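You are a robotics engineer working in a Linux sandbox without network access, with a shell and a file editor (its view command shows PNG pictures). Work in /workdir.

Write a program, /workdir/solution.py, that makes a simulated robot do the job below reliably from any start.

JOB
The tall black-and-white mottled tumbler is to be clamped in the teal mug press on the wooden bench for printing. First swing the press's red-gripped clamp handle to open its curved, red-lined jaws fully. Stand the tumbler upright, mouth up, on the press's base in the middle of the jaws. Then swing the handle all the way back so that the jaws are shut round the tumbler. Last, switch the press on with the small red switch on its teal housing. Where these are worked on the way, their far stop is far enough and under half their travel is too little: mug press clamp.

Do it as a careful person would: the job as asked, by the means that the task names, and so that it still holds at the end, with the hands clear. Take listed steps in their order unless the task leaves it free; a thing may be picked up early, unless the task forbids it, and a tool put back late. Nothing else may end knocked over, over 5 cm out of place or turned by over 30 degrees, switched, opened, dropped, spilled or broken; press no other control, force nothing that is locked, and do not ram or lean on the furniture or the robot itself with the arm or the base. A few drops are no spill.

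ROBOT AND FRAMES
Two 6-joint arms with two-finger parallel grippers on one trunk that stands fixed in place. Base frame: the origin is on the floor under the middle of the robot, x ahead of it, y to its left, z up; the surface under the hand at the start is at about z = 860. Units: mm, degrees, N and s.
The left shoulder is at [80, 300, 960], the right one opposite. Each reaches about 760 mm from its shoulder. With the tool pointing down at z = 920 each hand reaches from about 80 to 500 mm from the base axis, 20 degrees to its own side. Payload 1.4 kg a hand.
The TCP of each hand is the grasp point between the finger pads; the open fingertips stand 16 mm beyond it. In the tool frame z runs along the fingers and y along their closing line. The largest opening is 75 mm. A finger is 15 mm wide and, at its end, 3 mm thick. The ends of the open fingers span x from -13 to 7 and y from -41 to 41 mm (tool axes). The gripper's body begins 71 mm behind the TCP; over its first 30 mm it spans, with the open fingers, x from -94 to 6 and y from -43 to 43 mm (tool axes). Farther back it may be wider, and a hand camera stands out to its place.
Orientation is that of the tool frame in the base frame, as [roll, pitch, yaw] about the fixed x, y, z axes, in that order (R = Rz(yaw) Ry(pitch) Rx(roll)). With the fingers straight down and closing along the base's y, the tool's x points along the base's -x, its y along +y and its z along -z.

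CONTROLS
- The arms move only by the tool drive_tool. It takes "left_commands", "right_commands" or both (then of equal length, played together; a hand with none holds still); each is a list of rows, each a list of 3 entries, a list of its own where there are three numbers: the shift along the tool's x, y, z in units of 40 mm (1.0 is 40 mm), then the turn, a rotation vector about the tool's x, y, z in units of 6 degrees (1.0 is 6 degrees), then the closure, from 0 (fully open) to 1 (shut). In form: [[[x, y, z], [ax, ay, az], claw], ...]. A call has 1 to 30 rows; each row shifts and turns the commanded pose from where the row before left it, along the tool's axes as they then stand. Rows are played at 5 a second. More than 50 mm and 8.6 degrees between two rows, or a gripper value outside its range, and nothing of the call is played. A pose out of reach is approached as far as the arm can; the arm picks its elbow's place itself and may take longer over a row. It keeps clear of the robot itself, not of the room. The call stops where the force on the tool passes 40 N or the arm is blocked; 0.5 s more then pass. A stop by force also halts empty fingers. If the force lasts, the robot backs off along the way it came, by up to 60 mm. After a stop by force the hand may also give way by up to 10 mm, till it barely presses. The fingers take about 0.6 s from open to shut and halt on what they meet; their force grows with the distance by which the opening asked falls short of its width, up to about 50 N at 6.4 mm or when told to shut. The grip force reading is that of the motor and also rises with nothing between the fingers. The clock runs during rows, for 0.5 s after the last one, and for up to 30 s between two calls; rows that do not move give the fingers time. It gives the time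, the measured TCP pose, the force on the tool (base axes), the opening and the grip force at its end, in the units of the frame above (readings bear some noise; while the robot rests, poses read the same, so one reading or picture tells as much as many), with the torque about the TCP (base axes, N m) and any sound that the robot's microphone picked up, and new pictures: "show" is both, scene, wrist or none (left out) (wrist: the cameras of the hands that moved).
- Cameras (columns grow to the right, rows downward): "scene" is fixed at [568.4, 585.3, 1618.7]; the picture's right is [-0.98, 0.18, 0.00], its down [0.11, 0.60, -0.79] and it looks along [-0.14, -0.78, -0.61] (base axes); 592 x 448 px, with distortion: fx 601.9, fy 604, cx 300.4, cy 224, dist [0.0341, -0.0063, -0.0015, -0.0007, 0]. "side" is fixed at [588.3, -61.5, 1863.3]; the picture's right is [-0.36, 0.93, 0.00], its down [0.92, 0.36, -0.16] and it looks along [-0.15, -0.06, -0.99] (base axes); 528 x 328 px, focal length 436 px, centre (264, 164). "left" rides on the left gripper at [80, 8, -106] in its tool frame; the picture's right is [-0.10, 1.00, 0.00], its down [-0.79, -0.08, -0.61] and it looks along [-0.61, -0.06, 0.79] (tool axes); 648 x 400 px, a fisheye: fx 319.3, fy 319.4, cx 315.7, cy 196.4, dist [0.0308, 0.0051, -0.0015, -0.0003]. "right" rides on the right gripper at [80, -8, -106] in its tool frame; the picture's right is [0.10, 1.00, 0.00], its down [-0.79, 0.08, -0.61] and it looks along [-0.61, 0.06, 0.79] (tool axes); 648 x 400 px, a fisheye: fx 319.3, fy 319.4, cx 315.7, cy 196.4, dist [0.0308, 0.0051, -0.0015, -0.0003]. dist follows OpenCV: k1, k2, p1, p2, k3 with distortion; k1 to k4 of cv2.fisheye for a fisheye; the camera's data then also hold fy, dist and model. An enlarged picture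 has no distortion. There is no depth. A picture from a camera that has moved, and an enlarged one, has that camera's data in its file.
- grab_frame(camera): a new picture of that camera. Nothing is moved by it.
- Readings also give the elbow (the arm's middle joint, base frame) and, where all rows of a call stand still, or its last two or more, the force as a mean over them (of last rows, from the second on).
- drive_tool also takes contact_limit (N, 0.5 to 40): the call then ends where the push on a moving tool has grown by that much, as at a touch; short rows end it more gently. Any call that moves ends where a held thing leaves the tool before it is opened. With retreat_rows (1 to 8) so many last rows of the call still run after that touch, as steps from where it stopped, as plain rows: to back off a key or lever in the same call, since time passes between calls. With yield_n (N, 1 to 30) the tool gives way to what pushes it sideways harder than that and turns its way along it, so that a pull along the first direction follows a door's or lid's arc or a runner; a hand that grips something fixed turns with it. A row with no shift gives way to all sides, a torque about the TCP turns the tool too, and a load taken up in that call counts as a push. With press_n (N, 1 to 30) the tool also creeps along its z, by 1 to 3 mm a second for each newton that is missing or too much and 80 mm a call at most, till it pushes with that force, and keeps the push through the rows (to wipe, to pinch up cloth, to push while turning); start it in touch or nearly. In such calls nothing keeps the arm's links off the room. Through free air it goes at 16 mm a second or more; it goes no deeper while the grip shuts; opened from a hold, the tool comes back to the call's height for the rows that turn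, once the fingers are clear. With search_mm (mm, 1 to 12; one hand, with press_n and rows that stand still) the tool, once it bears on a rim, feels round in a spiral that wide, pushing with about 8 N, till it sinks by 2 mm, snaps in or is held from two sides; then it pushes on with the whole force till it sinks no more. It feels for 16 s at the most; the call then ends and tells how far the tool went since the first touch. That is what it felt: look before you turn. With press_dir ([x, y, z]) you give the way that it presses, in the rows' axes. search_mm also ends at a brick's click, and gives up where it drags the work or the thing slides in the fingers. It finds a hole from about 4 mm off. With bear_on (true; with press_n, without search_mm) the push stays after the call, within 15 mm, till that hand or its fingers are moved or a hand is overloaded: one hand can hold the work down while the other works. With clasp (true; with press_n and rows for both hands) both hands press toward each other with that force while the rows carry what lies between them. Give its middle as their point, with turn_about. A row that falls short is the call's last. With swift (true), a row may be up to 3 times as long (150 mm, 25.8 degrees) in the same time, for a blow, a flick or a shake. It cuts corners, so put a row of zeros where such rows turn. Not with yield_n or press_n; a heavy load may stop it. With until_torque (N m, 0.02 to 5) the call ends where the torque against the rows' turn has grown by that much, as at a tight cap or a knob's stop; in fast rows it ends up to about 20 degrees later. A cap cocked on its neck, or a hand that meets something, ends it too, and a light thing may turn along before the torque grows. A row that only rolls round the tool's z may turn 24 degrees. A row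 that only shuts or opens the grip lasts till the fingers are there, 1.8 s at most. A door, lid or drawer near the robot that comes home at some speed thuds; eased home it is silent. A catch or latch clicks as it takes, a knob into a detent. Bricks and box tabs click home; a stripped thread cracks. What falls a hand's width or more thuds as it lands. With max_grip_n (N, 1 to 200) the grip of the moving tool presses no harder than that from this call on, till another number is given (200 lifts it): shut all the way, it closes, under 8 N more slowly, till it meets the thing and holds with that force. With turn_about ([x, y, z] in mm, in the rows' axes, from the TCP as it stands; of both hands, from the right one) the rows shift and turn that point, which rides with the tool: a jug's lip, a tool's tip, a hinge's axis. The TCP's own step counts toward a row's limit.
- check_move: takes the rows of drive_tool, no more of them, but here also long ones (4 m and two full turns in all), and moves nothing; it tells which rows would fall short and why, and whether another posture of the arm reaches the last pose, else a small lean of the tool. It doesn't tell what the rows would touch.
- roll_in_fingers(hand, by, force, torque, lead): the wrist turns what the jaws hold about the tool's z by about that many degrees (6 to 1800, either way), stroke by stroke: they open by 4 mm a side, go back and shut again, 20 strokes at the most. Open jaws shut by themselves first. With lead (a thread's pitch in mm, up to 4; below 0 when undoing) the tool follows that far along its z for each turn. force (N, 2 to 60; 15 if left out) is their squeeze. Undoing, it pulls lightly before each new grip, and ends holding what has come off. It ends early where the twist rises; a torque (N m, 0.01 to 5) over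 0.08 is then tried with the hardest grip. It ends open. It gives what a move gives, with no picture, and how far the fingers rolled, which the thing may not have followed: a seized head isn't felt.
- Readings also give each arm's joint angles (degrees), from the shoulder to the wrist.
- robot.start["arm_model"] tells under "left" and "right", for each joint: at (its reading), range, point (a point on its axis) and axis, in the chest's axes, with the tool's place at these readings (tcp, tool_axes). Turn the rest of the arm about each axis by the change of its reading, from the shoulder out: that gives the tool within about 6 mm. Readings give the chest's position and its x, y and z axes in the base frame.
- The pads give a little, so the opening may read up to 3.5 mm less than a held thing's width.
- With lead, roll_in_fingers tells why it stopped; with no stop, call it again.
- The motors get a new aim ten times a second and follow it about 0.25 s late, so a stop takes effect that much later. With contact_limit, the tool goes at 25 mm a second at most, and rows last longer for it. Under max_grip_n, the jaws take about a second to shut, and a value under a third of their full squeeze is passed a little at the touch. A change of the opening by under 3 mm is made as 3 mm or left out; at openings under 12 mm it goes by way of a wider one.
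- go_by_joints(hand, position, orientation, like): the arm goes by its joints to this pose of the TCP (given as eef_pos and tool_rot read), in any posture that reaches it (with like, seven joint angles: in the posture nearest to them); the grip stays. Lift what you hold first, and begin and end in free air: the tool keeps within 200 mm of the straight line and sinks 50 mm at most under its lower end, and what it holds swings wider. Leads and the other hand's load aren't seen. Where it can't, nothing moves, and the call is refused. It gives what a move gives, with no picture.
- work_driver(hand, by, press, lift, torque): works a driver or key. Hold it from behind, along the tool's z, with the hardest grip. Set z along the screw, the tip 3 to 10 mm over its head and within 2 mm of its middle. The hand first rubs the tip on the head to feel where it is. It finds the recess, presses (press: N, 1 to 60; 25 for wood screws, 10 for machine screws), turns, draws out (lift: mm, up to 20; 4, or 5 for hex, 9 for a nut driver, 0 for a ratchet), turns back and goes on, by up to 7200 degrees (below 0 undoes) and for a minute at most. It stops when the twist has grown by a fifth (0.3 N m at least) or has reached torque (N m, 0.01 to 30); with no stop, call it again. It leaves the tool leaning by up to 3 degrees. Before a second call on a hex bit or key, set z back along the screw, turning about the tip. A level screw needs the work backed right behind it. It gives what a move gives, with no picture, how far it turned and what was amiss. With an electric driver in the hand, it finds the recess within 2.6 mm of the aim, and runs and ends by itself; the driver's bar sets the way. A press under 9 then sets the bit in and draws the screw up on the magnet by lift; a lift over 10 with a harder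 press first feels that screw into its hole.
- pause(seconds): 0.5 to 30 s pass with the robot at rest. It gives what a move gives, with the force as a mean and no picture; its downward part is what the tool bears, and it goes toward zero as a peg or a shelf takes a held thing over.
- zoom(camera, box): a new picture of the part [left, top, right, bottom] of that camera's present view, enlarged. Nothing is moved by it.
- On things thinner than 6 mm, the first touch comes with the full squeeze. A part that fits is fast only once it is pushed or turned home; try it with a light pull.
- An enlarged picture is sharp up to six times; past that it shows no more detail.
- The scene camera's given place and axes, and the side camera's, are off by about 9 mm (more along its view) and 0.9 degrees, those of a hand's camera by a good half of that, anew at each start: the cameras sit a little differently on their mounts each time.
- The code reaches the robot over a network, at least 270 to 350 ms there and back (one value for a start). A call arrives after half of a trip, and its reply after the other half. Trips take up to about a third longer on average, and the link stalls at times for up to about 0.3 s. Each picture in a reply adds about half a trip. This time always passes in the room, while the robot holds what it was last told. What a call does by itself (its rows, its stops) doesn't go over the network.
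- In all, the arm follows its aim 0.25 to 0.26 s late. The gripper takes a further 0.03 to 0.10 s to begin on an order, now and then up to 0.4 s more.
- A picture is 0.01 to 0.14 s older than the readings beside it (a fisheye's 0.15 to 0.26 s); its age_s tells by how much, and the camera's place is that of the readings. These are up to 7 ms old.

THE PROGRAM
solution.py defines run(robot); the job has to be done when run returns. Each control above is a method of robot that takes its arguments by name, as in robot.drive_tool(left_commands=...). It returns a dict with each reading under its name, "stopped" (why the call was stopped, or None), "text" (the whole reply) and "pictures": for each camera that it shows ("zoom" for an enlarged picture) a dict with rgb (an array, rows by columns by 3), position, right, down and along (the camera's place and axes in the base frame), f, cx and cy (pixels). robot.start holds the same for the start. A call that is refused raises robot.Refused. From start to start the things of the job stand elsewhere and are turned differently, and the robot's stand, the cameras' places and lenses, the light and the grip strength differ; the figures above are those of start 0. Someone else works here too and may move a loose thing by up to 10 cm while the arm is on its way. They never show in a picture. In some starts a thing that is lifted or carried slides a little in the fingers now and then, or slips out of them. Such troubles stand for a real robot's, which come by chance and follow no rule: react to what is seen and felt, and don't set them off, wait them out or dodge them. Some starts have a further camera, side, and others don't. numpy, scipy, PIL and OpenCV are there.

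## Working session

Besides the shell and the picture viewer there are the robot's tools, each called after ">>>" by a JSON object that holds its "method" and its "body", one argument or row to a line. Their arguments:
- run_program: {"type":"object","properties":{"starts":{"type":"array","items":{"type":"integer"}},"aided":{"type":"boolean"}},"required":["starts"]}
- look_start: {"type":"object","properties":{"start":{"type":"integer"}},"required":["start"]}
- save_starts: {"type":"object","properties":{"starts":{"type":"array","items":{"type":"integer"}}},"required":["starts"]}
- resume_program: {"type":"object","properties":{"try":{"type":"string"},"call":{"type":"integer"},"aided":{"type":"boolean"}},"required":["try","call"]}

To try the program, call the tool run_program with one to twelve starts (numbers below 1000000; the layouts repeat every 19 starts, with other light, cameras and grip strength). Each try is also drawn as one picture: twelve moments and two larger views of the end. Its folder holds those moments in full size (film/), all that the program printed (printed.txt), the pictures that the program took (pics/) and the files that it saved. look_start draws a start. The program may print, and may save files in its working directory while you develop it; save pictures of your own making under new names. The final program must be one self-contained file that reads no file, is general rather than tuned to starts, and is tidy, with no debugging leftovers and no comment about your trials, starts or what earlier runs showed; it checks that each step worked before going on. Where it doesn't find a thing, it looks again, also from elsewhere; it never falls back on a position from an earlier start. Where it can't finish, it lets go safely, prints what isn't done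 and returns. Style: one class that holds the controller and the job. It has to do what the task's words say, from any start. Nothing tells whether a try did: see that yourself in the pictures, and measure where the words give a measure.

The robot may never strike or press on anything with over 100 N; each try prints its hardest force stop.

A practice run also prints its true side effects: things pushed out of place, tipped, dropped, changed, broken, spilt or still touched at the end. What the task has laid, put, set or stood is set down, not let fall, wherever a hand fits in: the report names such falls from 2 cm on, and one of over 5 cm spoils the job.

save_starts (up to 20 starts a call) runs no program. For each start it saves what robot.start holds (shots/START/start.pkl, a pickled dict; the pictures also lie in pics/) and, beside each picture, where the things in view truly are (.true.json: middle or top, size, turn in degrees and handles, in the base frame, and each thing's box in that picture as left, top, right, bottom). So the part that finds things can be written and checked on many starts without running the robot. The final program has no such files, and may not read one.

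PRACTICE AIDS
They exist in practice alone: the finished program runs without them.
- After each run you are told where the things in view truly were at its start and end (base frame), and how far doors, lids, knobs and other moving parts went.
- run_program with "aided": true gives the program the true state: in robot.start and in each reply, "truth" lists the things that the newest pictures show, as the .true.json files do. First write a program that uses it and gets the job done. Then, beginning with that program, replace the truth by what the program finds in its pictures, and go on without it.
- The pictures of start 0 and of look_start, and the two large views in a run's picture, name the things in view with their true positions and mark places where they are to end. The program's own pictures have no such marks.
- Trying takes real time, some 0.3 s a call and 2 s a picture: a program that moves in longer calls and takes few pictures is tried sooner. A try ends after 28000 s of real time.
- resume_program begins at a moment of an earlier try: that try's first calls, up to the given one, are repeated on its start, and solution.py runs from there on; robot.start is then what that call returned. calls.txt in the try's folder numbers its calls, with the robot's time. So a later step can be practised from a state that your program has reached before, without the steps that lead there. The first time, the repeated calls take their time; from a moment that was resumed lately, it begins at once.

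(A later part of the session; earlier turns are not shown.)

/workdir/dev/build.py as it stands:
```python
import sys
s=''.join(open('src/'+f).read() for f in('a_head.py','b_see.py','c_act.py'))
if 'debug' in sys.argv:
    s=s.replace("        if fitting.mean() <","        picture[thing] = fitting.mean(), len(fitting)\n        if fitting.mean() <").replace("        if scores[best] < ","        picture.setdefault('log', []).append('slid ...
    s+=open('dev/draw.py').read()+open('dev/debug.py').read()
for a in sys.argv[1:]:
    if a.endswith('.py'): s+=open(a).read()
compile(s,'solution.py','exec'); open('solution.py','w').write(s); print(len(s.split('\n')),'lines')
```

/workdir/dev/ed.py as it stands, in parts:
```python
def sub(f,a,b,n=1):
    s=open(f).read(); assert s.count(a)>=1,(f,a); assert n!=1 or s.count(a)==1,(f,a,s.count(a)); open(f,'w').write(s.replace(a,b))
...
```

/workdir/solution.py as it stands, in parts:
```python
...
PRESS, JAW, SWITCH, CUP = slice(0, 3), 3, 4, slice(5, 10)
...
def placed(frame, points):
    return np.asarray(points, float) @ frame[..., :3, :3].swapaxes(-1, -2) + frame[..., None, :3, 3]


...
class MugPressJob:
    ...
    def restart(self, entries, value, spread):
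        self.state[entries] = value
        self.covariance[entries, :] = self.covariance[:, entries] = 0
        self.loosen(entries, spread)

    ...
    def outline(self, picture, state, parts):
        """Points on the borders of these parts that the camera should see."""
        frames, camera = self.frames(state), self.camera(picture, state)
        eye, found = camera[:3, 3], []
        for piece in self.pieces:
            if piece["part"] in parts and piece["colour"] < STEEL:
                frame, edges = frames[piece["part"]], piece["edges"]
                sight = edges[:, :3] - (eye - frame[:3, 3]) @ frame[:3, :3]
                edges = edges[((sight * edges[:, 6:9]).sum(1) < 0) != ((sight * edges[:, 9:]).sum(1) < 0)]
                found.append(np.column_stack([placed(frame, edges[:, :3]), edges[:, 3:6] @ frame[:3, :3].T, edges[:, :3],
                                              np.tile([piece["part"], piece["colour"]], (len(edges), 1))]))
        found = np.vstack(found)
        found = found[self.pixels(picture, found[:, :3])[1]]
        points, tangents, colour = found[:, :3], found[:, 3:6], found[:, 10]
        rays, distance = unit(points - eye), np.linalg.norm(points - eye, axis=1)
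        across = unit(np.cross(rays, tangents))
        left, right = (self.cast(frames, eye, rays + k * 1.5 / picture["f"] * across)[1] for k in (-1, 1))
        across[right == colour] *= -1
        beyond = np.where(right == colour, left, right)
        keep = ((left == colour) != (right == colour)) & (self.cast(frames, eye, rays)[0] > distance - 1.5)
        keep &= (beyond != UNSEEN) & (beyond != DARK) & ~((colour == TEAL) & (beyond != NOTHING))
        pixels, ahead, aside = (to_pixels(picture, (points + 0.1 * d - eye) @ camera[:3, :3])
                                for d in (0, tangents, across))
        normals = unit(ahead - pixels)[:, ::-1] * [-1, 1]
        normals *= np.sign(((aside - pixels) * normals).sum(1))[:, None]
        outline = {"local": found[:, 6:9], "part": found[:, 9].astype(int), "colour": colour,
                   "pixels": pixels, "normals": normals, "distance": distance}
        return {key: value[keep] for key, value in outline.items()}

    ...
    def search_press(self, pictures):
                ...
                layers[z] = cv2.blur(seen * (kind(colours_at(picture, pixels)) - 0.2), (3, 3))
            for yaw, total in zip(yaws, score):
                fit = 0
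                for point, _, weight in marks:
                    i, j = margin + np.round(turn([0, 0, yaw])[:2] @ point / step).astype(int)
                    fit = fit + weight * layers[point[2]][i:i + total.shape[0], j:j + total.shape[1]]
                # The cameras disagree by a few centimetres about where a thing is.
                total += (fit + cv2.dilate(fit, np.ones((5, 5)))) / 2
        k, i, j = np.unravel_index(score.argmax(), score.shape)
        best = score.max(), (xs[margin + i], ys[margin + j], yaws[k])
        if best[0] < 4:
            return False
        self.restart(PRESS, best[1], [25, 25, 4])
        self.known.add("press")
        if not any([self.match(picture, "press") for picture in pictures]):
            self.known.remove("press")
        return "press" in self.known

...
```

```bash
cd /workdir && sed -n 1,330p src/c_act.py
```

```text
    # ------------------------------------------------------------ moving the arm

    def tool(self):
        return self.frames()[TOOL]

    def joints(self):
        return joints_for(self.read_pose()[None])[0][0]

    def drive(self, commands, still=2, show=None, **options):
        """Play commanded poses, one or more rows each, and take in the readings of the reply."""
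        rows = []
        for target in commands:
            for frame in self.line(self.command, target, 42):
                step = np.linalg.inv(self.command) @ frame
                rows.append([(step[:3, 3] / 40).tolist(), (turn_of(step[:3, :3]) / 6).tolist(), self.claw])
                self.command = frame
        rows += self.still_rows(still)
        before = self.joints()
        for first in range(0, len(rows), 30):
            if show and first + 30 >= len(rows):
                options["show"] = show
            reply = self.robot.drive_tool(right_commands=rows[first:first + 30], **options)
            self.readings.update(reply)
            reply = dict(reply, cut_short=bool(reply["stopped"]) or "out of reach" in reply["text"])
            if reply["cut_short"]:
                reply["pictures"] = {}
                self.come_to_rest()
                break
        self.forget_hand_error(0.3 + np.abs(self.joints() - before).sum() / 6)
        return reply

    def still_rows(self, count):
        return [[[0, 0, 0], [0, 0, 0], self.claw]] * count

    def come_to_rest(self):
        """After a call that ended early the arm's aim is unknown: make it aim at where it is."""
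        self.readings.update(self.robot.drive_tool(right_commands=self.still_rows(4)))
        self.command, self.drag = self.read_pose(), np.zeros(6)
        with contextlib.suppress(self.robot.Refused):
            self.readings.update(self.robot.go_by_joints(
                hand="right", position=self.readings["right_eef_pos"], orientation=self.readings["right_tool_rot"],
                like=self.readings["right_joint angles"]))

    def forget_hand_error(self, amount):
        """The error of the hand's readings drifts as the posture and the load change."""
        keep = np.exp(-amount / 100)
        self.state[HAND] *= keep
        self.covariance[HAND, :] *= keep
        self.covariance[:, HAND] *= keep
        self.loosen(HAND, HAND_SPREAD * np.sqrt(1 - keep**2))

    @staticmethod
    def line(start, goal, step):
        shift, rotation = goal[:3, 3] - start[:3, 3], turn_of(goal[:3, :3] @ start[:3, :3].T)
        count = int(max(np.linalg.norm(shift), 5 * np.linalg.norm(rotation)) / step) + 1
        share = np.arange(1, count + 1)[:, None] / count
        return pose(start[:3, 3] + share * shift, turn(share * rotation) @ start[:3, :3])

    def loaded(self, joints, force):
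        """The soft joints' aims at which the hand, at these angles, gives a force and bears its load."""
        frames, points, axes = arm_chain(joints)
        torque = np.cross(axes, frames[:, None, :3, 3] - points) @ (force + np.array([0, 0, self.load])) / 1000
        return joints + np.degrees(torque / JOINT_STIFFNESS)

    def follow(self, goals, force=0.0, learn=False, **options):
        """Move through true poses, with each joint's aim led by its friction and its load."""
        error = self.state[HAND]
        joints, _ = joints_for(pose(goals[:, :3, 3] - error[:3], turn(-error[3:]) @ goals[:, :3, :3]))
        aims = self.loaded(joints, force)
        for aim, change in zip(aims, np.diff(np.vstack([self.joints(), joints]), axis=0)):
            self.drag = np.clip(self.drag + change / 0.05, -1, 1)
            aim += self.drag * np.where(self.drag > 0, *self.dead_band)
        reply = self.drive(arm_chain(aims)[0], **options)
        if learn and not reply["cut_short"]:
            short = np.clip(joints[-1] - self.joints(), -1, 1)
            self.dead_band += 0.6 * np.array([short * (self.drag > 0.9), -short * (self.drag < -0.9)])
            self.dead_band = np.clip(self.dead_band, -1, 2)
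        if self.held is not None and self.readings["right_opening"] < 60:
            raise self.Mishap("the tumbler slipped out of the fingers")
        return reply

    def go(self, goal, step=20, **options):
        return self.follow(self.line(self.tool(), goal, step), **options)

    def relax(self, **options):
        """Aim at where the hand is, so that it neither pushes nor springs away."""
        self.drag[:] = 0
        return self.drive(arm_chain(self.loaded(self.joints()[None], 0.0))[0], **options)

    def grip(self, opening, **options):
        self.claw = float(1 - opening / FULL_OPENING)
        return self.drive([], still=7, **options)

    def servo(self, goal, tolerance, tries=4, show="wrist"):
        """Go to goal(), look, and correct until the error along the tool's axes is within tolerance."""
        for _ in range(tries):
            pictures = self.look(self.go(goal(), 10, learn=True, show=show))
            self.check_hold()
            miss = np.linalg.inv(self.tool()) @ goal()
            if (np.abs(miss[:3, 3]) < tolerance).all() and np.linalg.norm(turn_of(miss[:3, :3])) < 2.5:
                break
        if (np.abs(miss[:3, 3]) > 4 * np.array(tolerance)).any():
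            raise self.Mishap("the hand did not get where it should")
        return pictures

    def strain(self, direction, forces, given_way, show=None):
        """Push harder step by step until given_way() finds in a reply that the part has moved."""
        start, extra = self.read_pose(), np.zeros(3)
        for force in forces:
            here, _ = joints_for(pose(self.read_pose()[None, :3, 3], start[:3, :3]))
            aim = arm_chain(self.loaded(here, force * direction + extra))[0][0]
            reply = self.drive(self.line(self.command, aim, 8), still=3, show=show)
            if given_way(reply) or reply["cut_short"]:
                return
            extra += 0.6 * (force * direction + reply["right_mean force"])

    # ------------------------------------------------------------ finding free ways

    def obstacles(self, with_cup):
        """Upright prisms: frame of the middle of the foot, half sizes, rounding and height."""
        frames = self.frames()
        body, jaw = frames[BODY], frames[MOVING_JAW]
        prisms = [(body @ pose(BASE_MIDDLE), BASE_HALF, 0, BASE_TOP),
                  (body @ pose((55, -128, 0)), (55, 42), 0, 150),
                  (body @ pose((-18, -128, 0)), (18, 42), 0, 135),
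                  (body @ pose((-53, -128, 0)), (17, 42), 0, 110),
                  (body @ pose((-80, -128, 0)), (10, 7), 0, 68),
                  (body @ pose((0, -10, 0)), (0, 0), 49, 100),
                  (jaw @ pose((0, -10, 0)), (0, 0), 49, 100),
                  (jaw @ pose((-60, 44, 0)), (30, 10), 4, 82),
                  (jaw @ pose(HANDLE * [1, 1, 0]), (0, 0), 10, 125),
                  (pose((600, 400, BENCH_Z)), (500, 240), 0, 280),
                  (pose((600, -800, BENCH_Z)), (500, 240), 0, 280)]
        if with_cup and "cup" in self.known and self.held is None:
            prisms.append(self.cup_prism(self.state[CUP][:3]))
        return prisms

    @staticmethod
    def cup_prism(foot):
        return pose(foot), (0, 0), CUP_MOUTH + 8, CUP_HEIGHT + 5

    def gaps(self, centres, radii, prism):
        """For each set of balls, how far the nearest keeps from the prism."""
        frame, half, rounding, height = prism
        local = placed(np.linalg.inv(frame), centres)
        side, above = self.plan_distance(local, half) - rounding, local[..., 2] - height
        distance = np.hypot(np.maximum(side, 0), np.maximum(above, 0)) + np.minimum(np.maximum(side, above), 0)
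        return (distance - radii).min(1)

    def clearance(self, stances, with_cup=True):
        """How far the arm, and the tumbler if it is held, keep from things and from the joints' limits."""
        frames = tool_pose(stances)
        centres, radii = arm_balls(frames)
        hand = centres[:, :len(HAND_BALLS)], HAND_BALLS[:, 3]
        gaps = [(hand[0][..., 2] - hand[1] - BENCH_Z).min(1) + 10,
                self.gaps(*hand, (pose(ARM_AXIS["right"] - [0, 0, 100]), (0, 0), 45, 130))]
        for prism in self.obstacles(with_cup):
            gaps.append(self.gaps(centres, radii, prism))
            if self.held is not None:
                gaps.append(self.gaps(stances[:, None, :3] - [0, 0, HOLD_HEIGHT], CUP_MOUTH - 10, prism))
        joints, beyond = joints_for(frames)
        room = np.minimum(joints - JOINT_RANGE[:, 0], JOINT_RANGE[:, 1] - joints).min(1)
        return np.minimum(np.min(gaps, axis=0), np.where(beyond > 0, -beyond, 10 * room))

    @staticmethod
    def plan_distance(points, half):
        outside = np.abs(points[..., :2]) - half
        return np.linalg.norm(np.maximum(outside, 0), axis=-1) + np.minimum(outside.max(-1), 0)

    def route(self, goal, step):
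        """Stances from here to the goal, by two waypoints that are tuned to keep clear of things."""
        start = stance_of(self.tool())
        scale = np.array([1, 1, 1, 4, 4])
        freedom = np.array([1, 1, 1, 0.2, 0.2])
        if self.held is not None:
            start[[2, 4]], freedom[[2, 4]] = goal[[2, 4]], 0
        share = np.linspace(0, 3, 37)
        blend = np.maximum(1 - np.abs(share[:, None] - np.arange(4)), 0)
        best = np.linspace(start, goal, 4)
        for spread in (130, 110, 80, 60, 40, 25, 15, 8):
            knots = np.tile(best, (90, 1, 1))
            knots[1:, 1:3] += spread * freedom * self.random.normal(size=(89, 2, 5)) * self.random.random((89, 2, 1))
            paths = blend @ knots
            gaps = self.clearance(paths.reshape(-1, 5)).reshape(len(paths), -1)
            lengths = np.linalg.norm(np.diff(paths, axis=1) * scale, axis=2)
            want = np.maximum(45 - np.minimum(gaps[:, 1:], gaps[:, :-1]), 0)
            index = np.argmin((lengths * (1 + (want / 12)**3)).sum(1))
            best, gap = knots[index], gaps[index]
        if gap.min() < min(gap[0] - 4, gap[-1] - 4, 8):
            raise self.Failed("there is no free way for the arm")
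        legs = [np.linspace(a, b, int(np.linalg.norm((b - a) * scale) / step) + 2)[1:] for a, b in zip(best, best[1:])]
        return np.vstack(legs)

    def travel(self, goal):
        """Take the empty hand to goal(). Near the tumbler it looks on the way whether that has moved."""
        for _ in range(10):
            path = self.route(goal(), 30)
            count = len(path)
            if "cup" in self.known and not self.cup_on_press():
                near = self.gaps(*arm_balls(tool_pose(path)), self.cup_prism(self.state[CUP][:3])) < 110
                if near[:-8].any():
                    count = max(near.argmax(), 1) + 5
            reply = self.follow(tool_pose(path[:count]), show="both")
            if reply["stopped"]:
                raise self.Failed("the arm met something on its way")
            self.look(reply)
            if count == len(path) and np.linalg.norm((goal() - path[-1])[:3]) < 25:
                return
        raise self.Failed("the hand did not get where it should")

    # ------------------------------------------------------------ the tumbler

    def survey(self):
        """Lift the hand clear of the bench, and look round until press and tumbler are found."""
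        *fixed, own = self.unpack(self.robot.start)
        self.match(own, "fingers")
        if not (self.search_press(fixed) and self.search_cup(fixed)):
            self.grip(10)
            self.go(tool_pose(stance_of(self.tool()) + [42, 0, 280, 0, -44]))
            self.grip(FULL_OPENING)
            self.look_round()

    def look_round(self):
        for y, yaw, pitch in ((-320, 20, 52), (-150, 10, 52), (-420, 20, 50), (-280, 20, 35)):
            stance = np.array([320, y, BENCH_Z + 290, yaw, pitch], float)
            if "press" in self.known:
                self.follow(tool_pose(self.route(stance, 30)))
            else:
                self.go(tool_pose(stance))
            self.look()
            if self.known >= {"press", "cup"}:
                return
        raise self.Failed("the %s was not found" % ("standing tumbler" if "press" in self.known else "press"))

    def cup_stance(self, yaw, back=0.0):
        if "cup" not in self.known:
            raise self.Mishap("the tumbler is out of sight")
        return np.r_[self.state[CUP][:3] + [0, 0, HOLD_HEIGHT] - back * heading(yaw), yaw, HOLD_PITCH]

    def approach_yaw(self):
        """The way from which the hand has most room at the tumbler, straight from the arm if it can."""
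        radial = bearing(self.cup_stance(0)[:3] - ARM_AXIS["right"])
        def merit(offset):
            stances = np.array([self.cup_stance(radial + offset, back) for back in (0, 50, 100)])
            return min(self.clearance(stances, with_cup=False).min(), 35) - abs(offset) / 4
        return radial + max(range(-60, 61, 10), key=merit)

    def pick_cup(self):
        """Slide the fingers round the tumbler, which is only just narrower than they open, and grip."""
        self.grip(FULL_OPENING)
        if "cup" not in self.known:
            self.look_round()
        if not self.cup_on_press():
            self.travel(lambda: self.cup_stance(self.approach_yaw(), 100))
        yaw = self.approach_yaw()
        for back, tolerance in ((90, (8, 5, 10)), (40, (4, 1.5, 8)), (0, (5, 2.5, 4))):
            before = self.cup_stance(yaw)
            pictures = self.servo(lambda: tool_pose(self.cup_stance(yaw, back)), tolerance, 4 if back else 2)
            if np.linalg.norm(self.cup_stance(yaw) - before) > 30:
                raise self.Mishap("the tumbler moved away from the hand")
            if back == 90:
                self.blotches = self.pattern(pictures[-1], pose(self.state[CUP][:3], turn([0, 0, yaw])), 63, 110)
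        self.relax(still=0)
        self.grip(0)
        if self.readings["right_opening"] < 60:
            raise self.Mishap("the fingers missed the tumbler")
        grip = pose(self.tool()[:3, 3], turn([0, 0, yaw]))
        depth, _, height = spot(np.linalg.inv(grip), self.state[CUP][:3]) * [1, 1, -1]
        self.held, self.load = np.linalg.inv(self.tool()) @ grip, CUP_WEIGHT
        self.restart(CUP, [depth, 0, height, 0, 0], [4, 1.5, 2, 1.5, 2])

    def back_off(self, distance, step=12):
        tool = self.tool()
        self.look(self.go(pose(-distance * heading(stance_of(tool)[3])) @ tool, step, show="both"))

    def hold_pose(self, foot, yaw):
        """The tool's pose at which the held tumbler is upright with its foot at this place."""
        frames = self.frames()
        cup = np.linalg.inv(frames[TOOL]) @ frames[TUMBLER]
        rotation = tool_pose([0, 0, 0, yaw, HOLD_PITCH])[:3, :3]
        rotation = turn(np.degrees(np.cross(rotation @ cup[:3, 2], [0, 0, 1]))) @ rotation
        return pose(foot - rotation @ cup[:3, 3], rotation)

    def carry(self, target):
        """Carry the tumbler low over the bench to above target(), so that it cannot fall far."""
        height = BENCH_Z + CARRY_LIFT
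        here = np.r_[self.frames()[TUMBLER][:2, 3], height]
        yaw = stance_of(self.tool())[3]
        self.servo(lambda: self.hold_pose(here, yaw), (5, 15, 15), 2, "both")
        for _ in range(6):
            place = np.r_[target()[:2], height]
            path = self.route(np.r_[place + [0, 0, HOLD_HEIGHT], bearing(place - ARM_AXIS["right"]), HOLD_PITCH], 14)
            leg = path if len(path) < 18 else path[:12]
            self.look(self.follow(np.array([self.hold_pose(np.r_[s[:2], height], s[3]) for s in leg]),
                                  learn=True, show="both"))
            self.check_hold()
            if leg is path:
                return
        raise self.Failed("the tumbler did not get where it should")

    def check_hold(self):
        if self.held is not None and (self.state[HOLD] > HIGHEST_HOLD or abs(self.state[SWING]) > 15):
            raise self.Mishap("the tumbler slid too far through the fingers")

    def ground(self):
        """Where the held tumbler can stand: right under it, or before the base if it overhangs that."""
        frames = self.frames()
        foot = spot(np.linalg.inv(frames[BODY]), frames[TUMBLER][:3, 3])
        outside = self.plan_distance(foot - BASE_MIDDLE, BASE_HALF)
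        if outside < -25:
            return self.on_press([*foot[:2], BASE_TOP])
        return self.on_press([foot[0] if outside > 50 else BASE_MIDDLE[0] - BASE_HALF[0] - 50, foot[1], 0])

    def set_down(self, foot):
        """Lower the tumbler until it stands, let go and draw the fingers straight back."""
        yaw = stance_of(self.tool())[3]
        self.go(self.hold_pose(foot - [0, 0, 6], yaw), 4)
        self.load = 0.0
        self.relax()
        cup, self.held = self.frames()[TUMBLER], None
        self.restart(CUP, [*cup[:2, 3], foot[2], 0, 0], [5, 5, 0.3, 0.3, 0.3])
        self.look(self.grip(FULL_OPENING, show="wrist"))
        tool = self.tool()
        aside = (self.state[CUP][:3] - tool[:3, 3]) @ tool[:3, 1] * tool[:3, 1]
        self.go(pose(aside - 35 * heading(yaw)) @ tool, 6, still=0)
        self.back_off(65, 20)

    def room_at_handle(self, foot):
        """How far the arm keeps from a tumbler that stands at this place while it works the handle."""
        stances = [self.pushing_stance(angle, back) for angle in (0, 12, 24) for back in (0, 50, 105)]
```

```bash
cd /workdir && sed -n 331,800p src/c_act.py
```

```text
        stances += [self.handle_stance(angle, back) for angle in (22, 34, 44) for back in (0, 65)]
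        return self.gaps(*arm_balls(tool_pose(stances)), self.cup_prism(foot)).min()

    def cup_in_the_way(self):
        return "cup" in self.known and not self.cup_on_press() and self.room_at_handle(self.state[CUP][:3]) < 12

    def free_spot(self):
        """A bare place on the bench, left of the arm's way to the handle."""
        pictures, frames = self.all_pictures(), self.frames()
        disc = np.array(arc((0, 0), 55, [0], range(0, 360, 20)) + arc((0, 0), 30, [0], range(0, 360, 40)))
        def merit(place):
            wood = []
            for picture in pictures:
                eye = self.camera(picture)[:3, 3]
                pixels, seen = self.pixels(picture, place + disc)
                seen &= self.cast(frames, eye, unit(place + disc - eye))[1] == NOTHING
                wood += list(warmth(colours_at(picture, pixels))[seen] > 0.4)
            room = self.room_at_handle(place)
            return 300 * np.mean(wood + [0.5]) + min(room, 45) + 10 * min(room - 20, 0)
        return max(placed(frames[BODY], box((-265, -245, -225, -205), (135, 150, 165, 180), [0])), key=merit)

    def with_cup(self, errand):
        """Pick the tumbler up and do the errand; after a mishap, let go and begin again."""
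        for attempt in range(8):
            try:
                if attempt:
                    self.let_go()
                self.pick_cup()
                return errand()
            except self.Mishap as mishap:
                reason = str(mishap)
        raise self.Failed(reason)

    def let_go(self):
        """Stand the tumbler down close by, if it is still held, and draw the open fingers back."""
        if self.held is not None:
            foot = self.ground()
            if self.readings["right_opening"] > 60:
                level = np.r_[foot[:2], self.frames()[TUMBLER][2, 3]]
                self.go(self.hold_pose(level, stance_of(self.tool())[3]), 8, still=0)
                return self.set_down(foot)
            self.restart(CUP, [*foot, 0, 0], [20, 20, 0.3, 0.3, 0.3])
            self.held, self.load = None, 0.0
        self.relax(still=0)
        self.grip(FULL_OPENING)
        self.back_off(70)

    def park_cup(self):
        place = self.free_spot()
        def errand():
            self.carry(lambda: place)
            self.set_down(place)
        self.with_cup(errand)

    def on_press(self, point):
        return spot(self.frames()[BODY], np.asarray(point, float))

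    def seat_miss(self):
        return np.linalg.norm((self.frames()[TUMBLER][:3, 3] - self.on_press(SEAT))[:2])

    def seat_cup(self):
        """Slide the held tumbler in through the open jaws' gap and stand it in their middle."""
        def above(x, y):
            foot = self.on_press([x, y, BASE_TOP + SEAT_LIFT])
            return self.hold_pose(foot, bearing(foot - ARM_AXIS["right"]))
        if self.ground()[2] == BENCH_Z:
            self.carry(lambda: self.on_press([-145, 5, 0]))
            self.servo(lambda: above(-135, 8), (4, 8, 10), 6, "both")
            self.servo(lambda: above(-100, 8), (5, 5, 10), 5, "both")
        self.servo(lambda: above(-15, 8), (5, 4, 8), 3, "both")
        self.servo(lambda: above(*SEAT[:2]), (5, 1.5, 2), 5, "both")
        self.set_down(self.on_press(SEAT))

    def stand_cup(self):
        for _ in range(3):
            self.with_cup(self.seat_cup)
            self.look()
            if "cup" in self.known and self.seat_miss() < 5:
                return
        raise self.Failed("the tumbler does not stand in the middle of the jaws")

    # ------------------------------------------------------------ the clamp

    def handle_stance(self, angle, back=0.0, yaw=32.0):
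        """The fingertips round the handle's grip at this angle of the jaw, or back from there."""
        yaw = yaw + self.state[PRESS][2]
        grip = self.on_press(HINGE + turn([0, 0, -angle]) @ (HANDLE - HINGE))
        return np.r_[grip - back * heading(yaw, HANDLE_PITCH), yaw, HANDLE_PITCH]

    def pushing_stance(self, angle, back=0.0):
        """The grip lies deep between the fingers, against the palm, where it cannot slip."""
        return self.handle_stance(angle, back - PALM_DEPTH, 58 - 0.7 * angle)

    def jaw(self):
        return self.state[JAW]

    def see_jaw(self, reply):
        """Find the press and the angle of its jaw anew after the hand has worked the handle."""
        pictures = self.unpack(reply) or self.all_pictures()
        self.loosen(PRESS, [6, 6, 2])
        self.forget_hand_error(10)
        self.scan(pictures, [JAW], MOVING_JAW, range(0, JAW_TRAVEL + 1, 2))
        if not any([self.match(picture, "press") for picture in pictures]):
            self.search_press(self.all_pictures())

    def reach_for_handle(self, stance, distances):
        """Bring the open fingers round the grip by way of stance(angle, back), unless the tumbler hinders."""
        self.grip(HANDLE_OPENING)
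        self.travel(lambda: stance(self.jaw(), distances[0]))
        if self.cup_in_the_way():
            return False
        for back in distances[1:]:
            self.servo(lambda: tool_pose(stance(self.jaw(), back)), (3.5, 3, 6), 3)
        return True

    def grip_handle(self):
        self.grip(0)
        return 10 < self.readings["right_opening"] < 24

    def leave_handle(self, distance):
        self.relax()
        self.grip(HANDLE_OPENING)
        self.see_jaw(self.go(pose((0, 0, 20)) @ self.tool() @ pose((0, 0, -distance)), 15, show="both"))

    def pushed_angle(self):
        """The angle of the jaw while its grip lies against the palm."""
        frames = self.frames()
        grip = spot(np.linalg.inv(frames[BODY]) @ frames[TOOL], np.array([0, 0, -PALM_DEPTH]))
        return bearing(HANDLE - HINGE) - bearing(grip - HINGE)

    def free_catch(self):
        """Push the handle out of its stiff catch, partly downward so that the loose press does not slide."""
        if not self.reach_for_handle(self.pushing_stance, (105, 65, 12)):
            return
        self.go(tool_pose(self.pushing_stance(self.jaw(), -3)), 4, still=0)
        if self.grip_handle():
            direction, start = heading(62 + self.state[PRESS][2], 24), self.read_pose()[:3, 3]
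            self.strain(direction, [12, 19, 24, 27, 30, 32, 34, 36, 37.5],
                        lambda _: (self.read_pose()[:3, 3] - start) @ direction > 26)
            self.loosen(PRESS, [6, 6, 2])
            self.restart(JAW, self.pushed_angle(), 5)
            self.match(self.unpack(self.robot.grab_frame(camera="scene"))[0], "press")
            if self.pushed_angle() > 8:
                angles = np.linspace(self.pushed_angle(), 24, 5)
                self.follow(tool_pose([self.pushing_stance(angle) for angle in angles]))
        self.leave_handle(105)

    def swing_handle(self, goal):
        """Lead the handle along its arc to this angle, which may lie a little beyond a stop."""
        if not self.reach_for_handle(self.handle_stance, (65, 35, 0)):
            return
        self.relax(still=0)
        if self.grip_handle():
            angles = np.linspace(self.jaw(), goal, int(abs(goal - self.jaw()) / 2.2) + 2)
            self.follow(tool_pose([self.handle_stance(angle) for angle in angles]))
        self.leave_handle(65)

    def open_clamp(self):
        for _ in range(9):
            if self.cup_in_the_way():
                self.park_cup()
            elif self.jaw() < 10:
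                self.free_catch()
            else:
                self.swing_handle(JAW_TRAVEL + 6)
                if self.jaw() > JAW_TRAVEL - 1.5:
                    return
        raise self.Failed("the jaws did not open fully")

    def shut_clamp(self):
        for overshoot in (4, 7, 10):
            self.swing_handle(-overshoot)
            if self.jaw() < 1.2:
                return
        raise self.Failed("the jaws did not shut")

    # ------------------------------------------------------------ the switch

    def switch_pose(self, back, rise=0.0):
        """The hand on its side, with the tip of its lower finger under the switch's lever."""
        rotation = tool_pose([0, 0, 0, self.state[PRESS][2] + 35, 10])[:3, :3] @ turn([0, 0, 90])
        tip = self.on_press(SWITCH_PIVOT + [-9 - back, 3, rise - 19])
        return pose(tip - rotation @ [1, -FULL_OPENING / 2, 16], rotation)

    def switch_is_on(self, reply):
        pictures = self.unpack(reply) or self.all_pictures()
        self.forget_hand_error(5)
        self.match(pictures[-1], "press")
        self.scan(pictures[-1:], [SWITCH], LEVER, range(0, SWITCH_TRAVEL + 1, 4))
        return self.state[SWITCH] > SWITCH_TRAVEL - 10

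    def switch_on(self):
        def before_switch():
            return np.r_[self.on_press([-165, -135, 125]), self.state[PRESS][2] + 10, 25]
        self.grip(FULL_OPENING)
        self.travel(before_switch)
        for _ in range(3):
            self.look(self.go(self.switch_pose(55), 30, show="both"))
            for back in (20, 0):
                self.servo(lambda: self.switch_pose(back), (2.5, 3, 2.5))
            self.go(self.switch_pose(0, 8), 3)
            self.strain(heading(self.state[PRESS][2] + 180, -68), range(4, 26, 3), self.switch_is_on, "wrist")
            self.relax()
            on = self.switch_is_on(self.go(pose(-45 * heading(self.state[PRESS][2])) @ self.tool(), 10, show="wrist"))
            if on:
                break
        self.go(tool_pose(before_switch()), 30)
        if not on:
            raise self.Failed("the switch did not go on")

    # ------------------------------------------------------------ the job

    def withdraw(self):
        self.travel(lambda: np.array([330, -300, BENCH_Z + 200, 0, 45.0]))

    def give_up(self):
        try:
            self.let_go()
            self.withdraw()
        except (self.Failed, self.robot.Refused) as trouble:
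            print("The hand stays where it is: %s." % trouble)

    def run(self):
        steps = [("find the press and the tumbler", self.survey), ("open the jaws", self.open_clamp),
                 ("stand the tumbler in the jaws", self.stand_cup), ("shut the jaws", self.shut_clamp),
                 ("switch the press on", self.switch_on), ("take the hand clear", self.withdraw)]
        for number, (_, step) in enumerate(steps):
            try:
                step()
            except (self.Failed, self.robot.Refused) as trouble:
                print("Stopped: %s. Not done: %s." % (trouble, "; ".join(name for name, _ in steps[number:])))
                return self.give_up()
        print("The tumbler is clamped in the press, and the press is on.")


def run(robot):
    MugPressJob(robot).run()
```

```bash
cd /workdir && cat dev/ed.py && python - <<'E'
exec(open('dev/ed.py').read())
sub(B,"""        k, i, j = np.unravel_index(score.argmax(), score.shape)
        best = score.max(), (xs[margin + i], ys[margin + j], yaws[k])
        if best[0] < 4:
            return False
        self.restart(PRESS, best[1], [25, 25, 4])
""","""        if score.max() < 4:
            return False
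        k, i, j = np.unravel_index(score.argmax(), score.shape)
        self.restart(PRESS, [xs[margin + i], ys[margin + j], yaws[k]], [25, 25, 4])
""")
sub(B,"""                found.append(np.column_stack([placed(frame, edges[:, :3]), edges[:, 3:6] @ frame[:3, :3].T, edges[:, :3],
                                              np.tile([piece["part"], piece["colour"]], (len(edges), 1))]))
""","""                labels = np.tile([piece["part"], piece["colour"]], (len(edges), 1))
                found.append(np.column_stack([placed(frame, edges[:, :3]), edges[:, 3:6] @ frame[:3, :3].T,
                                              edges[:, :3], labels]))
""")
E
python dev/build.py; awk 'length>120{print FILENAME": "FNR": "length}' solution.py; python -m pyflakes solution.py 2>&1 | head; python - <<'E'
import ast,re
s=open('/workdir/solution.py').read()
t=ast.parse(s)
names=set()
for n in ast.walk(t):
    if isinstance(n,(ast.FunctionDef,)): names.add(n.name)
for n in t.body:
    if isinstance(n,ast.Assign):
        for x in ast.walk(n.targets[0]):
            if isinstance(x,ast.Name): names.add(x.id)
for n in sorted(names):
    c=len(re.findall(r'\b'+n+r'\b',s))
    if c<2: print(n,c)
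E
grep -n "open(\|print(" solution.py
```

```text
def sub(f,a,b,n=1):
    s=open(f).read(); assert s.count(a)>=1,(f,a); assert n!=1 or s.count(a)==1,(f,a,s.count(a)); open(f,'w').write(s.replace(a,b))
A,B,C='src/a_head.py','src/b_see.py','src/c_act.py'
1245 lines
python3.13: No module named pyflakes
__init__ 1
1228:            print("The hand stays where it is: %s." % trouble)
1238:                print("Stopped: %s. Not done: %s." % (trouble, "; ".join(name for name, _ in steps[number:])))
1240:        print("The tumbler is clamped in the press, and the press is on.")
```

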